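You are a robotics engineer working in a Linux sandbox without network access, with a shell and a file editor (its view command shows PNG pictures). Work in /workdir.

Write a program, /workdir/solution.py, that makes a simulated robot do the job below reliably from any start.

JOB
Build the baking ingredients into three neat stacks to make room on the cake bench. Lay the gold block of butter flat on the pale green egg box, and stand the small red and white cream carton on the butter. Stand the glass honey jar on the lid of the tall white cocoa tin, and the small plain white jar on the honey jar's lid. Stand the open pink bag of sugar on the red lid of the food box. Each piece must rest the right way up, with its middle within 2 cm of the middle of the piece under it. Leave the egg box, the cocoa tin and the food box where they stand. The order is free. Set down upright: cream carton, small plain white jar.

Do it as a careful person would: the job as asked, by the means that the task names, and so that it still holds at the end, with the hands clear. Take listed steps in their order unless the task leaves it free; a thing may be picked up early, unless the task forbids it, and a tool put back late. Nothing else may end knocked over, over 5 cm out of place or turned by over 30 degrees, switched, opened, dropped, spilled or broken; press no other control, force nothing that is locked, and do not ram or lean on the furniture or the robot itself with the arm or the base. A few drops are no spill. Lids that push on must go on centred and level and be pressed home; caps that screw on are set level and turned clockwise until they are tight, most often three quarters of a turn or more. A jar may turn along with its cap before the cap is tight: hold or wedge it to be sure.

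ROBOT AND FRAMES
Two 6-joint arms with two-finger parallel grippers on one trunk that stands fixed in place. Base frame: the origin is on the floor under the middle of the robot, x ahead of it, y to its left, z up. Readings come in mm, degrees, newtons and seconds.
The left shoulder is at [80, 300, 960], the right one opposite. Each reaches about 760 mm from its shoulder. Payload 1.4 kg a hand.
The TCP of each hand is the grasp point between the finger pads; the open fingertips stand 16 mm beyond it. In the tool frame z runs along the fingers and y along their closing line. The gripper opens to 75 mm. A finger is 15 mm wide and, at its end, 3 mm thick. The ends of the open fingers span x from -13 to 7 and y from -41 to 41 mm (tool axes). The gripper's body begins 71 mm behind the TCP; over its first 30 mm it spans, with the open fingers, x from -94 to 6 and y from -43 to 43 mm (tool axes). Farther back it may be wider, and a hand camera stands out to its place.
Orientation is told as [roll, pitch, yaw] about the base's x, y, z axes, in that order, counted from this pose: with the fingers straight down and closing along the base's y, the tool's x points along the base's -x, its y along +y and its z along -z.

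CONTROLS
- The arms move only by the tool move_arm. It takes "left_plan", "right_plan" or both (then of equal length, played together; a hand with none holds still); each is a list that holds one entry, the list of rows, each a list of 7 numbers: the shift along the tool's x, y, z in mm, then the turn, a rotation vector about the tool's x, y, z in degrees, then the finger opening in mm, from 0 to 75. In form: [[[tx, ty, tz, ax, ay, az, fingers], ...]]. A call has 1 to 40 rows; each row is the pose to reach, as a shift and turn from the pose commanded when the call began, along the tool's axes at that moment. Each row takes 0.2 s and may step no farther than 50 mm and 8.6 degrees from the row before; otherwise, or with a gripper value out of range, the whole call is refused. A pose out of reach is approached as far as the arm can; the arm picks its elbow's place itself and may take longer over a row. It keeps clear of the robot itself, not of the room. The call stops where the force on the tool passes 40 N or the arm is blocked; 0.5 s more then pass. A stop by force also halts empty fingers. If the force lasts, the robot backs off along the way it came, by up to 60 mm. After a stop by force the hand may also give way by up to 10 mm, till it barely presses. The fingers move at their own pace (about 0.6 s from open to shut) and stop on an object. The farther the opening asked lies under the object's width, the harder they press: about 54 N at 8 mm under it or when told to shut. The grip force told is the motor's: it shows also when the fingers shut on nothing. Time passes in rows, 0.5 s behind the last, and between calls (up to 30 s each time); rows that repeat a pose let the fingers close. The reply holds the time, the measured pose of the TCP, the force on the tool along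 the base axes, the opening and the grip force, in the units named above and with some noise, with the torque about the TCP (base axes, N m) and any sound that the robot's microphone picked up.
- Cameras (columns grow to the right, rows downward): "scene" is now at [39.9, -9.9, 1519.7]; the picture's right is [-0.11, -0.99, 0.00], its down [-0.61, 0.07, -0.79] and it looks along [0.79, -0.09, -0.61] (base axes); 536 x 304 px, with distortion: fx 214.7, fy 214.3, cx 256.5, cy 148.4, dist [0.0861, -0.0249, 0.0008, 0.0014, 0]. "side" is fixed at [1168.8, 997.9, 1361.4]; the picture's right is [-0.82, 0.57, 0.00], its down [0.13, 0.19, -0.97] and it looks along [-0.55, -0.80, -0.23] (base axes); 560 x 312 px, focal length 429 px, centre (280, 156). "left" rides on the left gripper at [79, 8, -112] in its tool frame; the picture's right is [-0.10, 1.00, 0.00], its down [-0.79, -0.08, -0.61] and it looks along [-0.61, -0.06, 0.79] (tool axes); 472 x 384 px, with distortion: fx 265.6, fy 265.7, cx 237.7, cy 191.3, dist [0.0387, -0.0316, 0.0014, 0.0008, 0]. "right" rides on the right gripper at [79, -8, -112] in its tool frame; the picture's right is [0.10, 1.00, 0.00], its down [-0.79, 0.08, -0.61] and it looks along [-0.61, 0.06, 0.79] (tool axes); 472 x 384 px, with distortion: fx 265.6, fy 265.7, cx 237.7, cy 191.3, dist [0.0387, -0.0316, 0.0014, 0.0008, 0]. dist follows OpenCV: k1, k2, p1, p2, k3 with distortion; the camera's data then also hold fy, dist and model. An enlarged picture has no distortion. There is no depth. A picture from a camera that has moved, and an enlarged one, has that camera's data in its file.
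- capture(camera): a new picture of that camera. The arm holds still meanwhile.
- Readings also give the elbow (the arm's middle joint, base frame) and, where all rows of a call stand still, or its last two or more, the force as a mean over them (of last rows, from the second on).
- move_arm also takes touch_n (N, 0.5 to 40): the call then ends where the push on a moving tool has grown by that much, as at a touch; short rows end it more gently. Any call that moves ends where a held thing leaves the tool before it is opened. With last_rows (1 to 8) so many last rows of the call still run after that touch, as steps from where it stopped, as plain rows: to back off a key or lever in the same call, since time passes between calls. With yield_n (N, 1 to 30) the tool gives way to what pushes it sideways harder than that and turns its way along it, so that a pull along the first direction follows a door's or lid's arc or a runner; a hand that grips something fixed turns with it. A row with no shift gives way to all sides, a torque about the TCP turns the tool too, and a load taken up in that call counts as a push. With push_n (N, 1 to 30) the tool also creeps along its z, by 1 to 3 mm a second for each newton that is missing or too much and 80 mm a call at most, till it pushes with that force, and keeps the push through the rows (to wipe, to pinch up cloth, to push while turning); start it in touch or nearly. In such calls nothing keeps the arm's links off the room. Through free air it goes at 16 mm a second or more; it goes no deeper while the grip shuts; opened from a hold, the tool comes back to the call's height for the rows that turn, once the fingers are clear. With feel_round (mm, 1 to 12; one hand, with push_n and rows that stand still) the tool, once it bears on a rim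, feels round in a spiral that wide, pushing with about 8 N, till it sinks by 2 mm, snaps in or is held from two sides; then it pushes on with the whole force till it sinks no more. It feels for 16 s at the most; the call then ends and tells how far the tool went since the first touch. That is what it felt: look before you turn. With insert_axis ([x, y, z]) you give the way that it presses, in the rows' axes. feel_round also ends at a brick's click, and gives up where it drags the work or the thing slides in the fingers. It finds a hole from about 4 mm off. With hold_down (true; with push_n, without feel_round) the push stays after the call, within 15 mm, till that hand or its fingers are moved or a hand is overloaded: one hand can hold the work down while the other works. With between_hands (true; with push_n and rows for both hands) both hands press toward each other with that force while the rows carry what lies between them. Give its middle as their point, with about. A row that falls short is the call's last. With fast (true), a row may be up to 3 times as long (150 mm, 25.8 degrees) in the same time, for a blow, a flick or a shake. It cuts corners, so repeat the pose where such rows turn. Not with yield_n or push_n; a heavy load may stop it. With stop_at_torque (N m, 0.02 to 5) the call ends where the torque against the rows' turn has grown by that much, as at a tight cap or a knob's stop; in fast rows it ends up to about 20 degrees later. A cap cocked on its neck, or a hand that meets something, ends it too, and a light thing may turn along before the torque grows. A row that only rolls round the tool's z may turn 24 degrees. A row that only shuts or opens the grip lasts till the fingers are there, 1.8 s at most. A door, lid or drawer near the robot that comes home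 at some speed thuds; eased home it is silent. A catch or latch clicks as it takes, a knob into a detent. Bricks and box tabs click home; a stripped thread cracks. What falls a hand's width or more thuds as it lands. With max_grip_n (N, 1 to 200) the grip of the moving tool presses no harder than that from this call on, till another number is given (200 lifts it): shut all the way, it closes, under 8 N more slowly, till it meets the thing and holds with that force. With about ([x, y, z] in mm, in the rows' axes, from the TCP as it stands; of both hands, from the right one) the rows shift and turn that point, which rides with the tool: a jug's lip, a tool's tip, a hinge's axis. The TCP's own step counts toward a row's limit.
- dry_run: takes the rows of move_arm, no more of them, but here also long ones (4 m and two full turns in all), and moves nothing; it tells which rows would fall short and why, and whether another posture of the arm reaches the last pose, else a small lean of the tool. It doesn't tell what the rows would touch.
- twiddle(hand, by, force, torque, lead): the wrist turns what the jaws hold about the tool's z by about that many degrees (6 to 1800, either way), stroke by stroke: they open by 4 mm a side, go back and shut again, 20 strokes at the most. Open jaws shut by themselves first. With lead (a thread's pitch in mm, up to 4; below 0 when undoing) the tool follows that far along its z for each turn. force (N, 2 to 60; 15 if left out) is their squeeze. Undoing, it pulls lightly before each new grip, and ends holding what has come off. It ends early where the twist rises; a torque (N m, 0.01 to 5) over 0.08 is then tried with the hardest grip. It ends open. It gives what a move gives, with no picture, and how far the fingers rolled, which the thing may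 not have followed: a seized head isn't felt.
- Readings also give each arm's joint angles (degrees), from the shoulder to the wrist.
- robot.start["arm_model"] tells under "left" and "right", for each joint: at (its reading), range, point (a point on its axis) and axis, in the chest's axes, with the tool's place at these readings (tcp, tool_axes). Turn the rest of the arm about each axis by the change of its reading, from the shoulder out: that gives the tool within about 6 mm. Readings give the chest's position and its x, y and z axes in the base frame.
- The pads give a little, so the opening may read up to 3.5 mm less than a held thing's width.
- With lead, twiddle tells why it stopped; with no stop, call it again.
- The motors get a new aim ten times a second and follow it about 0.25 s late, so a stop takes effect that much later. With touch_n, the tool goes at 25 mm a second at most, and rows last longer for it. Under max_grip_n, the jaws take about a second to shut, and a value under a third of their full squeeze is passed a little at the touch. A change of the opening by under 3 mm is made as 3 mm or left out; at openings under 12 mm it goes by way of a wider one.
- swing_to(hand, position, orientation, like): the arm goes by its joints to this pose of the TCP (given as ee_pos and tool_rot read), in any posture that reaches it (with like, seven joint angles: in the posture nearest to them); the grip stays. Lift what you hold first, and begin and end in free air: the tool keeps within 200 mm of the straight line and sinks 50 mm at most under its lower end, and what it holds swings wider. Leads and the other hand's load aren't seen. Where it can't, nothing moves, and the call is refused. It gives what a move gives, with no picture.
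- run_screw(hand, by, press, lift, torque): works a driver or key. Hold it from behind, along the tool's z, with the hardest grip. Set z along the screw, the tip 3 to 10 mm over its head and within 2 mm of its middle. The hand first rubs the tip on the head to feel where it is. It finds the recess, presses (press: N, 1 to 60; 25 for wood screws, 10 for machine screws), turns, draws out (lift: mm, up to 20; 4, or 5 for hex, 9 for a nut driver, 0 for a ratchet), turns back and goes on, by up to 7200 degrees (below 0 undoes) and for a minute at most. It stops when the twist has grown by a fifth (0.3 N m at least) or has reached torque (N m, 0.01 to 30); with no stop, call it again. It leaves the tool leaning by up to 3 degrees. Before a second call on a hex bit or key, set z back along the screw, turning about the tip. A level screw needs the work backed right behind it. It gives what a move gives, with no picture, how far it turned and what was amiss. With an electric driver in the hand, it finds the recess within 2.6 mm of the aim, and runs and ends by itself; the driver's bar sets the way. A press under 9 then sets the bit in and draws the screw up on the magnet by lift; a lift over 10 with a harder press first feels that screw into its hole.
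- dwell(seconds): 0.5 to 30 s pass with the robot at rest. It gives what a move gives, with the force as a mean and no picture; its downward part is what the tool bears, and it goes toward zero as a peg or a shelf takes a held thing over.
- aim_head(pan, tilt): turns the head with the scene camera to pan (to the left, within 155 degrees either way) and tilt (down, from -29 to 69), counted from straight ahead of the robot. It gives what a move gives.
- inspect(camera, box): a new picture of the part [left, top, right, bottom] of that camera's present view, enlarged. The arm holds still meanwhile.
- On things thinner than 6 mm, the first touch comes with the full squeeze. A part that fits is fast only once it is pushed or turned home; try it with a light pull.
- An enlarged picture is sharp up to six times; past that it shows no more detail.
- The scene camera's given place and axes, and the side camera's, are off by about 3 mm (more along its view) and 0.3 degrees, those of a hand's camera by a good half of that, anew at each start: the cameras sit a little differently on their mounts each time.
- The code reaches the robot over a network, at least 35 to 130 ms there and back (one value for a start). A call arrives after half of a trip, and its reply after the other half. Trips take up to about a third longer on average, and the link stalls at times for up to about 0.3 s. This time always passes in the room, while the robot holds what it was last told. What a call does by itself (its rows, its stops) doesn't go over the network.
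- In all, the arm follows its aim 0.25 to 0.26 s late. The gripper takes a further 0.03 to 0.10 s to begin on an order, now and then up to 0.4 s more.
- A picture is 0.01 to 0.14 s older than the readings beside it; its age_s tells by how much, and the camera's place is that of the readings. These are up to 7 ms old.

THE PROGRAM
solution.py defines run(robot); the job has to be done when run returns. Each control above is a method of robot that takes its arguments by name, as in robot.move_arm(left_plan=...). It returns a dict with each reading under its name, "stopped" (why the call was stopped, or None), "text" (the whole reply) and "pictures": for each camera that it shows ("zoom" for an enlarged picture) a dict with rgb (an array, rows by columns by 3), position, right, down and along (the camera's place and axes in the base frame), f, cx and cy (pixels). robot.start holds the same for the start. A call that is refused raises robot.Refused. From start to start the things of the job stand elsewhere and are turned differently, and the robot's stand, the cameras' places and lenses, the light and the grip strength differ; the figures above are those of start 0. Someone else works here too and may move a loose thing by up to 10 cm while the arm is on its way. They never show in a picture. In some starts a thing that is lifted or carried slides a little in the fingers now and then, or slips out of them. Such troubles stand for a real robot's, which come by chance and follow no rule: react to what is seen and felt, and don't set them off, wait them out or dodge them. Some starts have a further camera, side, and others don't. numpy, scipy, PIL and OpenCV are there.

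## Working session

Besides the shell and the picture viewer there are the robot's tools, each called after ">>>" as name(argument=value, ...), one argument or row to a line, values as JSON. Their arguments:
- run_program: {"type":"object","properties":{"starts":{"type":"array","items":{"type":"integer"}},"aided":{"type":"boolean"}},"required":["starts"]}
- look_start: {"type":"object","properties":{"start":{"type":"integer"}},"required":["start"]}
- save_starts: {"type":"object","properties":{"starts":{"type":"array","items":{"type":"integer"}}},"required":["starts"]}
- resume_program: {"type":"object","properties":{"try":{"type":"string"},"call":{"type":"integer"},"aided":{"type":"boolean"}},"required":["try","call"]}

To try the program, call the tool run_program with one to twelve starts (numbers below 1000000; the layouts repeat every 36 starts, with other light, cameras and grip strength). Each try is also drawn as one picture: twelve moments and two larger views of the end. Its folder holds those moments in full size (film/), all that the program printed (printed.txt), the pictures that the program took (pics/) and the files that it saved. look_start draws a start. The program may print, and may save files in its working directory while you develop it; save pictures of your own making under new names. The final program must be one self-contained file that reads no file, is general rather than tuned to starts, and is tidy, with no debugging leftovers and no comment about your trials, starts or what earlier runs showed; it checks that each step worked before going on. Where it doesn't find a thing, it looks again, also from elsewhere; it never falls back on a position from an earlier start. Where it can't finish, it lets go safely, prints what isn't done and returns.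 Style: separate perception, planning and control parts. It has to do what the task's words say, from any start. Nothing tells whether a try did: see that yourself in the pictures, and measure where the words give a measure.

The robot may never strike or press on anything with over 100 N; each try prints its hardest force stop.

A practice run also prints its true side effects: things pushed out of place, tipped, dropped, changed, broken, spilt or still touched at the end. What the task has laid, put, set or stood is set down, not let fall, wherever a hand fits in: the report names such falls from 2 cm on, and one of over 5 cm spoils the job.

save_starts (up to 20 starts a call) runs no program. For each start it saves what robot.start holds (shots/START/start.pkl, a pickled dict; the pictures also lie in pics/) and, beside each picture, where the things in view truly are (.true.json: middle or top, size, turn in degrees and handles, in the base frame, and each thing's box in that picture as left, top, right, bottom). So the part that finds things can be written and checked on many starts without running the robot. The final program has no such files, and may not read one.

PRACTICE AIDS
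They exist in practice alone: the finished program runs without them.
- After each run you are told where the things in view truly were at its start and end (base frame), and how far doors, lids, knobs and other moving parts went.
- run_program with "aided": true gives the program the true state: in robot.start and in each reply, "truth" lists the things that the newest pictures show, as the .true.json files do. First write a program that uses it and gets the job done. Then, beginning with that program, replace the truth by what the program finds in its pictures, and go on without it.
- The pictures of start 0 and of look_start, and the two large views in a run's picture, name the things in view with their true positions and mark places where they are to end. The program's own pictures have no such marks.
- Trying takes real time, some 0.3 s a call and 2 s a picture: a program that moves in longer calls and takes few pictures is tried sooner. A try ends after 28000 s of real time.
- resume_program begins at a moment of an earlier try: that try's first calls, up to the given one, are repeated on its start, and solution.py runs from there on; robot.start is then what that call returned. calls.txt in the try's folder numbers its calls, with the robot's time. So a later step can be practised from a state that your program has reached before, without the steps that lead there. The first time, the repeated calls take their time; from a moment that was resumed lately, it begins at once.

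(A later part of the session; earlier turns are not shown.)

```bash
cd /workdir; cat src/30_pictures.py src/40_colour.py src/42_outline.py
```

```text
# ======================================================================================
# Perception: pictures
# ======================================================================================

@dataclass
class Picture:
    """A picture without distortion and the frame of the camera that took it."""

    rgb: np.ndarray
    pose: np.ndarray
    focal: float
    centre: np.ndarray
    valid: np.ndarray

    @staticmethod
    def of(data):
        rgb = np.ascontiguousarray(data["rgb"])
        valid = np.full(rgb.shape[:2], 255, np.uint8)
        focal, centre = data["f"], np.array([data["cx"], data["cy"]]) - 0.5
        if "dist" in data:
            lens = np.array([[focal, 0, centre[0]], [0, data["fy"], centre[1]], [0, 0, 1]])
            ideal = np.array([[focal, 0, centre[0]], [0, focal, centre[1]], [0, 0, 1]])
            rgb, valid = (cv2.undistort(image, lens, np.array(data["dist"]), None, ideal) for image in (rgb, valid))
        axes = Rotation.from_matrix(np.array([data["right"], data["down"], data["along"]]).T).as_matrix()
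        return Picture(rgb, frame(data["position"], axes), focal, centre, valid == 255)

    @property
    def eye(self):
        return self.pose[:3, 3]

    def project(self, points):
        """Pixels of points; those behind the camera land far outside."""
        local = (points - self.eye) @ self.pose[:3, :3]
        pixels = self.focal * local[..., :2] / np.maximum(local[..., 2:], 1.0) + self.centre
        return np.where(local[..., 2:] > 1.0, np.clip(pixels, -1e4, 1e4), -1e4)

    def rays(self, pixels):
        """Lines of sight in the camera's own axes."""
        return np.concatenate([(pixels - self.centre) / self.focal, np.ones(pixels.shape[:-1] + (1,))], -1)

    def sees(self, pixels):
        return sample(self.valid.view(np.uint8), pixels) > 0

    def without_spheres(self, centres, radii):
        valid = self.valid.astype(np.uint8)
        depths = (centres - self.eye) @ self.pose[:3, 2]
        sizes = self.focal * radii * length(centres - self.eye) / np.maximum(depths, 50) ** 2
        for pixel, size in zip(self.project(centres).astype(int).tolist(), sizes):
            cv2.circle(valid, pixel, int(size) + 1, 0, -1)
        return replace(self, valid=valid > 0)

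    def from_above(self, image, points):
        """An image of this picture's size, spread over a level grid of points."""
        origin = points[0, 0]
        local = self.pose[:3, :3].T @ np.array([points[0, 1] - origin, points[1, 0] - origin, origin - self.eye]).T
        to_pixels = np.vstack([self.focal * local[:2] + np.outer(self.centre, local[2]), local[2]])
        rows, columns = points.shape[:2]
        ahead = np.arange(columns) * local[2, 0] + np.arange(rows)[:, None] * local[2, 1] + local[2, 2] > 1
        spread = cv2.warpPerspective(image, to_pixels, (columns, rows), flags=cv2.INTER_LINEAR | cv2.WARP_INVERSE_MAP)
        spread[~ahead] = 0
        return spread


def sample(image, pixels):
    """The image at these pixels, zero outside it."""
    flat = pixels.reshape(-1, 2).astype(np.float32)
    padded = np.pad(flat, ((0, 1024 - len(flat) % 1024), (0, 0))).reshape(-1, 1024, 2)
    values = cv2.remap(image, padded, None, cv2.INTER_LINEAR)
    return values.reshape((-1,) + image.shape[2:])[:len(flat)].reshape(pixels.shape[:-1] + image.shape[2:])


def blur(image, sigma):
    return cv2.GaussianBlur(image, (0, 0), sigma)


def grid(xs, ys, z):
    x, y = np.meshgrid(xs, ys, indexing="ij")
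    return np.stack([x, y, np.full(x.shape, z)], -1)


def stitch(tiles):
    """Join enlarged parts of one camera's view into one picture."""
    focal = np.median([tile.focal for tile in tiles])
    corners = np.array([tile.rays(np.array([[0, 0], tile.valid.shape[::-1]]))[:, :2] for tile in tiles]) * focal
    low, high = corners[:, 0].min(0), corners[:, 1].max(0)
    size = tuple(int(n) for n in np.ceil(high - low))
    total = np.zeros(size[::-1] + (4,), np.float32)
    for tile in tiles:
        scale = focal / tile.focal
        shift = -low - scale * tile.centre
        rows, columns = (np.minimum(np.arange(n), np.arange(n)[::-1]) for n in tile.valid.shape)
        weight = np.outer(rows, columns).astype(np.float32)[..., None]
        layer = np.concatenate([tile.rgb * weight, weight], -1)
        total += cv2.warpAffine(layer, np.array([[scale, 0, shift[0]], [0, scale, shift[1]]]), size)
    rgb = np.clip(total[..., :3] / np.maximum(total[..., 3:], 1e-3) + 0.5, 0, 255).astype(np.uint8)
    return Picture(rgb, tiles[0].pose, focal, -low, total[..., 3] > 50)


# ======================================================================================
# Perception: colours
# ======================================================================================

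COLOURS = ("red", "gold", "pink", "green", "white", "plain", "amber", "print", "label", "shiny", "glass")
COUNTER_TINT = np.array([0.08, 0.0, -0.12])


def ramp(values, zero, one):
    return np.clip((values - zero) / (one - zero), 0, 1)


def roughness(image):
    """How much the image's slope varies in the calmest patch that each pixel is part of."""
    slopes = [cv2.Sobel(blur(image, 1.1), -1, *order, scale=1 / 8) for order in ((1, 0), (0, 1))]
    variance = sum(cv2.blur(slope * slope, (7, 7)) - cv2.blur(slope, (7, 7)) ** 2 for slope in slopes)
    return cv2.erode(np.sqrt(np.maximum(variance, 0)), cv2.getStructuringElement(cv2.MORPH_ELLIPSE, (13, 13)))


def colour_cast(picture):
    """A camera's gains for red, green and blue, judged by the counter."""
    pixels = picture.project(grid(np.arange(480, 760, 8), np.arange(-480, 420, 8), COUNTER_Z))
    seen = sample(picture.rgb, pixels)[picture.sees(pixels)] + 12.0
    if len(seen) < 200:
        return np.ones(3)
    return np.exp(np.median(np.log(seen / seen[:, 1:2]), axis=0) - COUNTER_TINT)


class View:
    """A picture, and how well each of its pixels suits each of the COLOURS."""

    def __init__(self, picture, cast=np.ones(3)):
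        self.picture = picture
        rgb = picture.rgb.astype(np.float32)
        self.tint = blur(cv2.cvtColor(rgb / 255, cv2.COLOR_RGB2Lab), 0.7) * np.float32([1, 1.5, 1.5])
        r, g, b = cv2.split(np.log((blur(rgb, 0.8) + 12) / np.float32(cast)))
        warm, cool = r - g, b - g
        ruddy = warm + 0.55 * cool  # stays the same under warmer or cooler light
        lit = ramp(np.maximum(r, g), np.log(55), np.log(95))
        red = ramp(warm, 0.35, 0.55) * ramp(cool, -0.55, -0.35)
        gold = ramp(-cool - 1.8 * warm, 0.08, 0.25)
        orange = ramp(warm, 0.14, 0.24) * ramp(cool, -0.28, -0.42)
        pink = ramp(warm, 0.1, 0.2) * ramp(cool, -0.02, 0.06) * ramp(warm, 0.8, 0.6)
        green = ramp(ruddy, -0.025, -0.065) * ramp(warm, -0.24, -0.16) * ramp(cool, -0.35, -0.25) * lit
        white = ramp(np.abs(warm), 0.13, 0.05) * ramp(np.abs(cool), 0.16, 0.06) * ramp(g, np.log(90), np.log(150))
        plain = white * ramp(roughness(b), 0.0045, 0.002)
        amber = ramp(ruddy, 0.06, 0.2) * ramp(g, np.log(170), np.log(120))
        glare = ramp(g, np.log(225), np.log(250))
        mixed = ((white, red), (white * (1 - green), orange), (gold, plain, glare), (white, amber, orange))
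        layers = [red, gold, pink, green, white, plain, amber] + [np.max(parts, axis=0) for parts in mixed]
        self.colours = np.stack([np.uint8(255 * layer) for layer in layers], -1)

    def suits(self, pixels, colours):
        """How well each pixel suits its colour, from 0 to 1."""
        rows, columns = self.picture.valid.shape
        column, row = np.moveaxis((pixels + 0.5).astype(int), -1, 0)
        return self.colours[np.clip(row, 0, rows - 1), np.clip(column, 0, columns - 1), colours] / np.float32(255)


# ======================================================================================
# Perception: fitting a thing's outline to pictures
# ======================================================================================

class Surface:
    """A kind's surface as bands of small faces."""

    def __init__(self, kind):
        rings = [at_height(outline_points(*ring[1:4]), ring[0]) for ring in kind.rings]
        self.corners = np.array([rings[0] * Z] + rings + [rings[-1] * Z])
        for strays, way in zip(kind.crumple, (unit(rings[-1] * [1, 1, 0]), Z)):
            bearings = np.linspace(0, 360, len(strays), endpoint=False)
            self.corners[-2] += np.interp(bearing(rings[-1]), bearings, strays, period=360)[:, None] * way
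        self.along = np.roll(self.corners, -1, axis=1) - self.corners
        self.middles = self.corners + self.along / 2
        self.centres = (self.middles[:-1] + self.middles[1:]) / 2
        self.areas = np.cross(self.along[:-1] + self.along[1:], np.diff(self.middles, axis=0)) / 2
        self.colours = [None] + [ring[4] for ring in kind.rings]
        self.label = kind.label
        self.swatches = [self._swatch(band) for band, colour in enumerate(self.colours)
                         if colour and length(self.areas[band]).sum() > 700]

    def _swatch(self, band, count=21):
        """Points spread evenly over a band, the area that each stands for, and their colour."""
        sizes = np.cumsum(length(self.areas[band]))
        faces = np.searchsorted(sizes, sizes[-1] * (np.arange(count) + 0.5) / count)
        on_top = band == len(self.colours) - 1
        shares = np.resize([0.1, 0.28, 0.6] if on_top else [0.2, 0.5, 0.8], count)[:, None]
        points = self.middles[band, faces] * (1 - shares) + self.middles[band + 1, faces] * shares
        colour = self.colours[band]
        if on_top:
            colour = "label" if self.label else "shiny" if colour == "gold" else colour
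        return points, unit(self.areas[band, faces]) * sizes[-1] / count, COLOURS.index(colour)

    def edges(self, eye):
        """Pieces of the edges that face an eye: middle, span, a point inside, the colour inside."""
        facing = np.sum(self.areas * (eye - self.centres), axis=-1) > 0
        pieces = []
        for band, colour in enumerate(self.colours):
            if colour is None:
                continue
            for ring, other in ((band, band - 1), (band + 1, band + 1)):
                if other == len(self.colours):
                    continue
                stands_out = self.colours[other] != colour and colour not in ("print", "glass")
                for j in np.flatnonzero(facing[band] & (stands_out | ~facing[other])):
                    pieces.append((self.middles[ring, j], self.along[ring, j], self.centres[band, j], colour))
            for j in np.flatnonzero(facing[band] != np.roll(facing[band], 1)):
                foot, span = self.corners[band, j], self.corners[band + 1, j] - self.corners[band, j]
                count = int(length(span) / 7)
                for point in foot + span * (np.arange(count)[:, None] + 0.5) / max(count, 1):
                    pieces.append((point, span / count, point * Z, colour))
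        if self.label and facing[-1].all():
            rim = at_height(outline_points(*self.label, 0.1, 10, 2), self.corners[-1, 0, 2])
            for a, b in zip(rim, np.roll(rim, -1, axis=0)):
                pieces.append(((a + b) / 2, b - a, a * Z, "label"))
        pieces = [piece for piece in pieces if length(piece[1]) > 1]
        middles, spans, insides, colours = zip(*pieces)
        return np.array(middles), np.array(spans), np.array(insides), np.array([COLOURS.index(c) for c in colours])


SURFACES = {kind: Surface(kind) for kind in KINDS}


def hidden(points, eye, things):
    """Which points lie behind one of the things."""
    steps = np.r_[2:20:2, 20:330:8][:, None, None]
    sight = points + unit(eye - points) * np.minimum(steps, length(eye - points)[:, None])
    result = np.zeros(len(points), bool)
    for thing in things:
        result |= thing.contains(sight, 0.7).any(axis=0)
    return result


def edge_profiles(thing, view, others, reach):
    """The thing's visible edge points, and how well each shift across the edge suits the picture."""
    picture = view.picture
    middles, spans, insides, colours = SURFACES[thing.kind].edges(thing.local(picture.eye))
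    points, ends, insides = (carry(thing.pose, p) for p in (middles, middles + spans / 2, insides))
    pixels = picture.project(points)
    half = picture.project(ends) - pixels
    outward = unit(half[:, ::-1] * [1, -1])
    outward *= np.sign(np.sum(outward * (pixels - picture.project(insides)), axis=-1))[:, None]
    scale = picture.focal / length(thing.middle - picture.eye)
    keep = picture.sees(pixels) & (length(half) < 100) & ~hidden(points, picture.eye, [thing] + others)

    step = max(0.5, 0.35 * scale)
    shifts = step * np.arange(-int(reach * scale / step) - 8, int(reach * scale / step) + 9)
    lines = (pixels[keep, None, None] + outward[keep, None, None] * shifts[:, None, None]
             + half[keep, None, None] * np.array([-0.6, 0, 0.6])[:, None])
    tint = sample(view.tint, lines).mean(axis=2)
    contrast = length(np.roll(tint, -2, axis=1) - np.roll(tint, 2, axis=1))
    own = view.suits(lines, colours[keep, None, None]).mean(axis=2)
    inner, outer = (sum(np.roll(own, way * n, axis=1) for n in (3, 5)) / 2 for way in (1, -1))
    profiles = contrast / (contrast + 25) * (0.25 + 0.25 * inner + np.clip(inner - outer, 0, 1))
    profiles *= picture.sees(lines[:, :, 1])
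    profiles[:, :5] = profiles[:, -5:] = 0
    return points[keep], outward[keep] / step, profiles.astype(np.float32), 2 * length(half[keep]) / scale, step / scale


def fit_outline(thing, views, others, motions, spans):
    """Move a thing by up to `spans` of each motion to where its edges suit the views best.

    Gives the moved thing and the mean match of its edges.
    """
    motions, spans = np.array(motions, float), np.array(spans, float)
    trials = np.array(list(itertools.product(np.linspace(-1, 1, 13), repeat=len(spans))))
    quality = 0.0
    for shrink in (1, 3.5, 12):
        centre = thing.pose[:3, 3]
        moves = trials * spans / shrink
        reach = 1.6 * spans.max() / shrink + 1
        scores, seen = np.zeros(len(moves)), 0.0
        for view in views:
            points, outward, profiles, weights, resolution = edge_profiles(thing, view, others, reach)
            if len(points) == 0:
                continue
            moved = points + motions[:, None, :3] + np.cross(np.radians(motions[:, None, 3:]), points - centre)
            rates = np.sum((view.picture.project(moved) - view.picture.project(points)) * outward, axis=-1)
            slack = int(spans.max() / shrink / 12 / resolution)
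            profiles = cv2.dilate(profiles, np.ones((1, 2 * slack + 1)))
            columns = moves @ rates + profiles.shape[1] // 2
            scores += sample(profiles, np.stack(np.broadcast_arrays(columns, np.arange(len(points))), -1)) @ weights
            seen += weights.sum()
        if seen == 0:
            return thing, 0.0
        best = np.argmax(scores / seen - 1e-3 * length(trials))
        thing = Thing(thing.kind, frame(centre) @ nudge(moves[best] @ motions) @ frame(-centre) @ thing.pose)
        quality = scores[best] / seen
    return thing, quality


def fit_standing(thing, views, others, span):
    """Fit place and turn of a thing that stands on its foot."""
    count = 3 if thing.kind.symmetry else 2
    return fit_outline(thing, views, others, np.eye(6)[[0, 1, 5]][:count], [span] * count)
```

```bash
cd /workdir; cat src/44_find.py src/50_calib.py src/55_eyes.py
```

```text
# ======================================================================================
# Perception: finding the things
# ======================================================================================

def silhouette(thing, picture):
    """The polygon round a thing in a picture."""
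    pixels = picture.project(carry(thing.pose, SURFACES[thing.kind].corners.reshape(-1, 3)))
    return cv2.convexHull(pixels.round().astype(np.int32))


def free_sight(picture, things):
    """For each pixel, how far one can see before one of the things comes in the way."""
    sight = picture.valid * np.float32(5000)
    for thing in sorted(things, key=lambda thing: -length(thing.middle - picture.eye)):
        hull = silhouette(thing, picture)
        if np.abs(hull).max() < 5000:
            cv2.fillConvexPoly(sight, hull, length(thing.middle - picture.eye))
    return sight * picture.valid


def colours_in(view, kind, poses, others):
    """For many poses of a kind, how well a view shows its colours there and not round about, and what share of it."""
    picture = view.picture
    sight = free_sight(picture, others)
    eyes = carry(np.linalg.inv(poses), picture.eye[None])
    total = weights = seen = whole = 1e-6
    for points, areas, colour in SURFACES[kind].swatches:
        pixels = picture.project(carry(poses, points))
        facing = np.maximum(np.sum(unit(eyes - points) * areas, axis=-1), 0)
        shown = facing * (sample(sight, pixels) > length(eyes - Z * kind.height / 2))
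        area = shown.sum(axis=-1) + 1e-6
        match = np.sum(view.suits(pixels, colour) * shown, axis=-1) / area
        total, weights = total + np.sqrt(area) * np.log(0.1 + 0.9 * match), weights + np.sqrt(area)
        seen, whole = seen + area, whole + facing.sum(axis=-1)
    around = at_height(outline_points(*kind.footprint + 9, 3, 3), kind.height)
    spill = view.suits(picture.project(carry(poses, around)), COLOURS.index(kind.rings[-1][4])).mean(axis=-1)
    return np.exp(total / weights) * (1 - 0.7 * spill), seen / whole


def colour_match(kind, poses, views, others):
    """The views' common verdict on the colours at many poses; what none of them shows counts as a poor match."""
    total, weights = np.full(len(poses), 0.01), np.full(len(poses), 0.1)
    for view in views:
        pixels = view.picture.project(poses[:, :3, 3] + Z * kind.height / 2)
        inside = np.all((pixels > 0) & (pixels < view.picture.valid.shape[::-1]), axis=-1)
        if inside.any():
            match, share = colours_in(view, kind, poses[inside], others)
            total[inside] += match * share ** 2
            weights[inside] += share ** 2
    return total / weights


def clearest(thing, views, others, count=5):
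    """The views that show most of a thing."""
    def clarity(view):
        scale = view.picture.focal / length(thing.middle - view.picture.eye)
        return colours_in(view, thing.kind, thing.pose[None], others)[1][0] * min(scale, 0.8)

    return views if len(views) <= count else sorted(views, key=clarity)[-count:]


def likely_poses(kind, places, yaw_step, views, others, count):
    """The best-coloured poses of a kind standing at the places, well apart."""
    poses = frame(places[:, None], turn(Z, np.arange(0, kind.symmetry or 1, yaw_step))).reshape(-1, 4, 4)
    scores = colour_match(kind, poses, views, others)
    result = []
    least = max(0.15, 0.55 * scores.max(initial=0))
    while len(result) < count and scores.max(initial=0) > least:
        best = poses[np.argmax(scores)]
        result.append(Thing(kind, best))
        alike = np.abs(wrap(bearing(poses[:, :2, 0]) - result[-1].yaw, kind.symmetry or 1)) < 50
        scores[alike & (length(poses[:, :3, 3] - best[:3, 3]) < 0.9 * kind.footprint[1])] = 0
    return result


def belief(thing, views, others, span=9):
    """The thing fitted to the views, and how much its edges and colours speak for it."""
    views = clearest(thing, views, others)
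    ways_round = (thing, thing.turned(180)) if thing.kind.crumple else (thing,)
    thing, edges = max((fit_standing(way, views, others, span) for way in ways_round), key=lambda fit: fit[1])
    return thing, edges * colour_match(thing.kind, thing.pose[None], views, others)[0]


def find(kind, places, views, others):
    """The likeliest pose of a kind at one of the places, and the belief in it."""
    for other in others:
        places = places[other.distance(places + Z * 15) > min(kind.footprint[1] - 12, 14)]
    near = np.zeros(len(places), bool)
    for guess in likely_poses(kind, places, 45, views, others, 24):
        near |= length(places - guess.pose[:3, 3]) < 16
    found = [belief(guess, views, others, 16) for guess in likely_poses(kind, places[near], 10, views, others, 10)]
    if not found:
        return None, 0.0
    if kind.symmetry:
        best = max(found, key=lambda pair: pair[1])[0]
        found += [belief(best.turned(yaw), views, others, 16) for yaw in (-25, 0, 25, 45)]
    return belief(max(found, key=lambda pair: pair[1])[0], views, others, 6)


def likeness(thing, before, after, others):
    """How alike two views from the same place show a thing, from -1 to 1; None if too little of it shows in both."""
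    picture = after.picture
    hull = silhouette(thing, picture)
    inside = cv2.fillConvexPoly(np.zeros(picture.valid.shape, np.uint8), hull, 1)
    rows, columns = np.nonzero(cv2.polylines(inside, [hull], True, 1, 7))
    points = carry(picture.pose, 100 * picture.rays(np.stack([columns, rows], -1)))
    details, shown = [], True
    for view in (before, after):
        pixels = view.picture.project(points)
        sight = cv2.erode(free_sight(view.picture, others), np.ones((9, 9)))
        shown &= sample(sight, pixels) > length(thing.middle - picture.eye)
        details.append(np.tanh(sample(view.tint - cv2.blur(view.tint, (11, 11)), pixels) / 8))
    if np.sum(shown) < max(0.2 * cv2.contourArea(hull), 50):
        return None
    a, b = (detail[shown].ravel() for detail in details)
    return a @ b / (length(a) * length(b) + 1e-6)


def find_edge(picture):
    """The counter's front edge as x = a + b * y: the line along which its tan colour begins."""
    xs, ys = np.arange(250.0, 620), np.arange(-520.0, 420, 4)
    plan = picture.from_above(blur(picture.rgb.astype(np.float32), 1.0), grid(xs, ys, COUNTER_Z))
    r, _, b = cv2.split(np.log(plan + 25))
    rise = np.clip(cv2.Sobel(blur(r - b, 2.5), -1, 0, 1, scale=1 / 8), -0.03, 0.03)
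    lines = grid(xs, np.linspace(-0.15, 0.15, 61), 0).reshape(-1, 3)
    rows = lines[:, :1] + lines[:, 1:2] * ys - xs[0]
    support = sample(rise, np.stack([np.broadcast_to(np.arange(len(ys)), rows.shape), rows], -1)).mean(axis=1)
    x, slope, _ = lines[np.argmax(support)]
    front_face = COUNTER_THICKNESS * max(x - picture.eye[0], 0) / (picture.eye[2] - COUNTER_Z)
    return np.array([x + front_face, slope])


def slide_between(before, after, bench):
    """By how much a held piece has slid down; each of the two is a picture and where the piece should be in it."""
    slides = np.arange(-8, 61)
    strips = []
    for picture, held in (before, after):
        half_length, half_width, _ = held.kind.outlines[1, 1:]
        side = grid(np.arange(-65.0, held.kind.height + 15), np.linspace(-0.55, 0.55, 15) * half_width, -half_length)
        points = carry(held.pose, side[..., ::-1])
        pixels = picture.project(points)
        change = np.gradient(sample(np.log(blur(picture.rgb.astype(np.float32), 1.5) + 25), pixels), axis=0)
        seen = cv2.erode(np.uint8(picture.sees(pixels) & ~bench.edge_hides(points, picture.eye)), np.ones((3, 1)))
        if held.kind.blank or seen[65:-15].sum(axis=0).mean() < 25:
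            return 0
        strips.append((np.tanh(change / 0.08) * seen[..., None]).reshape(len(side), -1))
    own = strips[0][60:-10]
    shifted_strips = np.array([strips[1][60 - slide:][:len(own)] for slide in slides])
    scores = np.sum(shifted_strips * own, axis=(1, 2)) / np.sqrt(np.sum(shifted_strips ** 2, axis=(1, 2)) + 1)
    return slides[np.argmax(scores * (1 - np.abs(slides) / 300))]


# ======================================================================================
# Perception: where the hands truly are, from the grain of the counter
# ======================================================================================

class Grain:
    """The counter's speckled top as the scene camera sees it, to place the hand cameras by."""

    STEP, PATCH = 1.25, 16
    POINTS = grid(np.arange(330, 1000, STEP), np.arange(-720, 560, STEP), COUNTER_Z)

    def __init__(self, picture):
        self.map, _ = self._from_above(picture)

    def _from_above(self, picture):
        grey, seen = (picture.from_above(image.astype(np.float32), self.POINTS)
                      for image in (cv2.cvtColor(picture.rgb, cv2.COLOR_RGB2GRAY), picture.valid))
        seen = (seen > 0.99).astype(np.float32)
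        fine, coarse = (blur(grey * seen, sigma) / np.maximum(blur(seen, sigma), 1e-3) for sigma in (1.0, 5.5))
        return np.clip(fine - coarse, -25, 25) * seen, seen > 0

    def match(self, picture, search):
        """Specks of the counter that the picture shows too, and its lines of sight to them."""
        view, seen = self._from_above(picture)
        half, reach = self.PATCH, int(search / self.STEP)
        usable = cv2.erode(seen.astype(np.uint8), np.ones((2 * half + 1,) * 2), borderValue=0) > 0
        near = length(self.POINTS[::half, ::half] - picture.eye) < 2.8 * (picture.eye[2] - COUNTER_Z)
        here, there = [], []
        for i, j in np.argwhere(usable[::half, ::half] & near) * half:
            top, left = max(i - half - reach, 0), max(j - half - reach, 0)
            score = cv2.matchTemplate(self.map[top:i + half + reach + 1, left:j + half + reach + 1],
                                      view[i - half:i + half + 1, j - half:j + half + 1], cv2.TM_CCOEFF_NORMED)
            row, column = np.unravel_index(np.argmax(score), score.shape)
            if score[row, column] > 0.45 and 0 < row < score.shape[0] - 1 and 0 < column < score.shape[1] - 1:
                fraction = [peak_offset(score[row - 1:row + 2, column]), peak_offset(score[row, column - 1:column + 2])]
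                here.append(self.POINTS[i, j])
                there.append(self.POINTS[top + row + half, left + column + half] + self.STEP * np.r_[fraction, 0])
        if len(here) < 12:
            return np.zeros((2, 0, 3))
        here, there = np.array(here), np.array(there)
        _, agree = cv2.findHomography(here[:, :2], there[:, :2], cv2.RANSAC, 1.2 + search / 50)
        agree = np.zeros(len(here), bool) if agree is None else agree.ravel() > 0
        return there[agree], picture.rays(picture.project(here[agree]))


def peak_offset(three):
    return 0.5 * (three[0] - three[2]) / min(three[0] - 2 * three[1] + three[2], -1e-6)


@dataclass
class Sighting:
    """A hand camera's picture, placed as the motors read it."""

    picture: Picture
    joints: np.ndarray
    play: np.ndarray

    def true_pose(self, model):
        return model.correction(self.joints, self.play) @ self.picture.pose @ model.camera_seat

    def true_picture(self, model):
        return replace(self.picture, pose=self.true_pose(model))


class Calibration:
    """Fits the errors of one arm so that its camera agrees with the scene camera on the counter."""

    ENOUGH_SPECKS, FIRST_SEARCH = 28, 65
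    ROUGHNESS = np.array([0.5, 0.5, 0.5, 0.1, 0.1, 0.1])  # of a single pose about the model

    def __init__(self, kinematics, grain):
        self.kinematics, self.grain = kinematics, grain
        self.errors = np.zeros(len(ArmModel.SPREAD))
        self.fixes = []

    @property
    def model(self):
        return ArmModel(self.kinematics, self.errors)

    def add_all(self, sightings):
        """Take in the pictures that the camera can be placed by, the clearest first."""
        def specks_seen(sighting):
            return len(self.grain.match(sighting.true_picture(self.model), self.FIRST_SEARCH)[0])

        left = [sighting for sighting in sorted(sightings, key=specks_seen, reverse=True) if not self._add(sighting)]
        for sighting in left:
            self._add(sighting)

    def _add(self, sighting):
        picture = sighting.true_picture(self.model)
        for search in (20, 5) if self.fixes else (self.FIRST_SEARCH, 15, 5):
            specks, rays = self.grain.match(picture, search)
            if len(specks) < (self.ENOUGH_SPECKS if self.fixes else 2 * self.ENOUGH_SPECKS):
                return False
            pose, covariance = self._place_camera(picture, specks, rays)
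            picture = replace(picture, pose=pose)
        whitener = np.linalg.inv(np.linalg.cholesky(4 * covariance + np.diag(self.ROUGHNESS ** 2)))
        self.fixes.append((sighting, np.linalg.inv(pose), whitener))
        self.errors = least_squares(self._misfits, self.errors, x_scale=ArmModel.SPREAD, loss="soft_l1",
                                    f_scale=3, max_nfev=10, xtol=2e-3).x
        return True

    @staticmethod
    def _place_camera(picture, specks, rays):
        def misfits(six):
            local = carry(np.linalg.inv(picture.pose @ nudge(six)), specks)
            return np.r_[picture.focal * (local[:, :2] / local[:, 2:] - rays[:, :2]).ravel(), six / 30]

        fit = least_squares(misfits, np.zeros(6), loss="soft_l1", f_scale=0.4, max_nfev=20)
        return picture.pose @ nudge(fit.x), np.linalg.inv(fit.jac.T @ fit.jac) * np.mean(fit.fun ** 2)

    def _misfits(self, errors):
        model = ArmModel(self.kinematics, errors)
        return np.concatenate([errors / ArmModel.SPREAD]
                              + [whitener @ six_of(to_fix @ sighting.true_pose(model))
                                 for sighting, to_fix, whitener in self.fixes])


# ======================================================================================
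# Perception: the cameras
# ======================================================================================

WORK_AREA = np.concatenate([grid(np.arange(340, 901, 20), np.arange(-620, 501, 20), COUNTER_Z).reshape(-1, 3),
                            grid(np.arange(380, 801, 20), np.arange(-460, 461, 20), COUNTER_Z + 140).reshape(-1, 3)])


class RoomCamera:
    """A camera that stays where it is, and enlarges what it is asked to show."""

    DETAIL = 0.9  # mm a pixel

    def __init__(self, robot, name):
        self.robot, self.name = robot, name
        data = robot.start["pictures"][name]
        self.overview = Picture.of(data)
        self.distortion = data.get("dist", (0.0, 0.0))[:2]

    def show(self, points):
        """One enlarged picture that holds the points, or None if they are out of view."""
        overview = self.overview
        size = np.array(overview.valid.shape[::-1])
        pixels = overview.project(points)
        spread = np.minimum(np.sum(overview.rays(pixels)[:, :2] ** 2, axis=-1, keepdims=True), 2.5)
        pixels += (pixels - overview.centre) * spread * (self.distortion[0] + self.distortion[1] * spread)
        pixels = pixels[np.all((pixels > 0) & (pixels < size), axis=-1)]
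        if len(pixels) == 0:
            return None
        zoom = np.clip(length(points.mean(axis=0) - overview.eye) / overview.focal / self.DETAIL, 1, 6)
        low, high = np.maximum(pixels.min(0) - 3, 0), np.minimum(pixels.max(0) + 3, size)
        shapes = size / zoom, size[::-1] / zoom, np.full(2, np.sqrt(size.prod()) / zoom)
        box = np.minimum(min(shapes, key=lambda shape: np.ceil((high - low) / shape / 0.9).prod()), size)
        counts = np.ceil(np.maximum(high - low - box, 0) / box / 0.88).astype(int) + 1
        steps = [np.linspace(a, b, n) if n > 1 else [(a + b) / 2] for a, b, n in zip(low, high - box, counts)]
        corners = np.clip(list(itertools.product(*steps)), 0, size - box)
        nearest = np.argmin(np.abs((pixels[:, None] - corners - box / 2) / box).max(axis=-1), axis=1)
        tiles = []
        for corner in corners[np.unique(nearest)]:
            reply = self.robot.inspect(camera=self.name, box=[int(round(n)) for n in (*corner, *(corner + box))])
            tiles.append(Picture.of(reply["pictures"]["zoom"]))
        return stitch(tiles)


def around(things, reach):
    """Points on and round the things."""
    ring = at_height(direction(np.arange(0, 360, 30)), 0)
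    return np.array([[*thing.xy, z] + point for thing in things for z in (thing.foot, thing.top + 10)
                     for share in (0.4, 1) for point in share * (length(thing.kind.footprint[:2]) + reach) * ring])


class Lookout:
    """Takes the pictures and keeps the bench up to date."""

    FREE_ROWS = 275  # of a hand camera's picture; the gripper's body fills the rest
    LEAST_BELIEF, LEAST_EDGES, ALIKE = 0.06, 0.09, 0.5

    def __init__(self, robot, hands):
        self.robot, self.hands = robot, hands
        self.scene = RoomCamera(robot, "scene")
        panorama = self.scene.show(WORK_AREA)
        self.bench = Bench(find_edge(panorama))
        self.casts = {"scene": colour_cast(panorama)}
        self.last_view, self.last_bench = View(panorama, self.casts["scene"]), self.bench
        self.beliefs = {}  # how clearly each thing showed when it was first found

    def sighting(self, hand):
        picture = Picture.of(self.robot.capture(camera=hand.side)["pictures"][hand.side])
        picture.valid[self.FREE_ROWS:] = False
        fingers = finger_spheres(hand.opening)
        picture = picture.without_spheres(carry(hand.read_pose, fingers[:, :3]), fingers[:, 3] + 2)
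        return Sighting(picture, hand.joints, hand.play)

    def hand_view(self, hand, sighting):
        return View(sighting.true_picture(hand.model), self.casts[hand.side])

    def scene_view(self, points):
        picture = self.scene.show(points)
        for hand in self.hands.values():
            centres, radii = arm_spheres(hand.model, hand.pose, hand.joints, hand.opening)
            picture = picture.without_spheres(centres, radii + 4)
        return View(picture, self.casts["scene"])

    def load_picture(self, hand):
        """The hand camera's picture, and where the load should be in it."""
        return self.sighting(hand).true_picture(hand.model), Thing(hand.load.kind, hand.pose @ hand.load.pose)

    def _places(self, kind):
        """Where a thing may stand: on the counter, or on the thing that it belongs on."""
        places = grid(np.arange(340, 860, 10.0), np.arange(-520, 500, 10.0), COUNTER_Z).reshape(-1, 3)
        places = places[self.bench.depth(places) > 10]
        support = self.bench.things.get(RESTS_ON.get(kind))
        if support is not None:
            on_top = grid(*(np.arange(-half, half + 1, 6) for half in support.kind.footprint[:2]), support.kind.height)
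            places = np.concatenate([places, carry(support.pose, on_top.reshape(-1, 3))])
        return places

    def _uncovered(self):
        return [kind for kind in self.bench.things if not self.bench.is_covered(kind)]

    def _has_changed(self, thing, view, others):
        """Whether the view clearly differs from the last survey's where this thing would be."""
        alike = likeness(thing, self.last_view, view, others + self.last_bench.others(thing.kind))
        return alike is not None and alike < self.ALIKE

    def search(self, hand_views):
        """Look all over the last survey's view and the hands' views for the things that are missing."""
        views = [self.last_view] + hand_views
        for _ in range(2):
            for kind in self.bench.missing:
                thing, strength = find(kind, self._places(kind), views, self.bench.others())
                if strength > max(self.LEAST_BELIEF, 0.45 * self.beliefs.get(kind, 0)):
                    self.bench = self.bench.with_thing(thing)
                    in_scene = belief(thing, [self.last_view], self.bench.others(kind), 3)[1]
                    self.beliefs.setdefault(kind, min(strength, in_scene))
        self.last_bench = self.bench

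    def _follow(self, kind, view):
        """A thing where it is thought to be, or where it has newly turned up; None if it shows nowhere."""
        usual, others = self.beliefs[kind], self.bench.others(kind)
        here, strength = belief(self.bench.things[kind], [view], others)
        if strength < 0.7 * usual:
            there, rival = find(kind, self._places(kind), [view], others)
            if rival > max(1.6 * strength, 0.55 * usual, self.LEAST_BELIEF) and self._has_changed(there, view, others):
                return there
        return here if strength > max(0.4 * usual, self.LEAST_BELIEF / 2) else None

    def survey(self, handled=None):
        """With the arms out of the way, find anew the piece just handled and whatever has been moved."""
        view = self.scene_view(WORK_AREA if self.bench.missing else around(self.bench.others(), 90))
        for kind in sorted(self.bench.things, key=lambda kind: -self.bench.things[kind].foot):
            if self.bench.is_covered(kind):
                continue
            if kind is handled or self._has_changed(self.bench.things[kind], view, self.bench.others(kind)):
                thing = self._follow(kind, view)
                self.bench = self.bench.with_thing(thing) if thing else self.bench.without(kind)
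        self.last_view, self.last_bench = view, self.bench

    def look_closely(self, hand, kind):
        """Check that nothing has been moved, and give the piece before the hand, set right sideways by its camera."""
        view = self.scene_view(around(self.bench.others(), 30))
        for other in self._uncovered():
            self._check_unmoved(other, view, self.bench)
        piece, sideways = self.bench.things[kind], hand.pose[:3, 1] * [1, 1, 0]
        motions = np.pad([sideways, np.cross(sideways, Z), Z], ((0, 0), (0, 3)))
        close_view = self.hand_view(hand, self.sighting(hand))
        seen, edges = fit_outline(piece, [close_view], self.bench.others(kind), motions, [5] * 3)
        if edges < self.LEAST_EDGES:
            self.bench = self.bench.without(kind)
            raise Trouble(f"the {kind.name} is not before the hand")
        return Thing(kind, frame(sideways * ((seen.middle - piece.middle) @ sideways)) @ piece.pose)

    def check_support(self, hand, kind):
        """Check that the thing under a hovering load has not been moved."""
        bench = self.bench.with_thing(Thing(hand.load.kind, hand.pose @ hand.load.pose))
        self._check_unmoved(kind, self.scene_view(around([bench.things[kind]], 30)), bench)

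    def _check_unmoved(self, kind, view, bench):
        thing, others = bench.things[kind], bench.others(kind)
        if self._has_changed(thing, view, others):
            seen, strength = belief(thing, [view], others)
            if strength < 0.7 * self.beliefs[kind] or length(seen.xy - thing.xy) > 5:
                raise Mishap(f"the {kind.name} has been moved")
```

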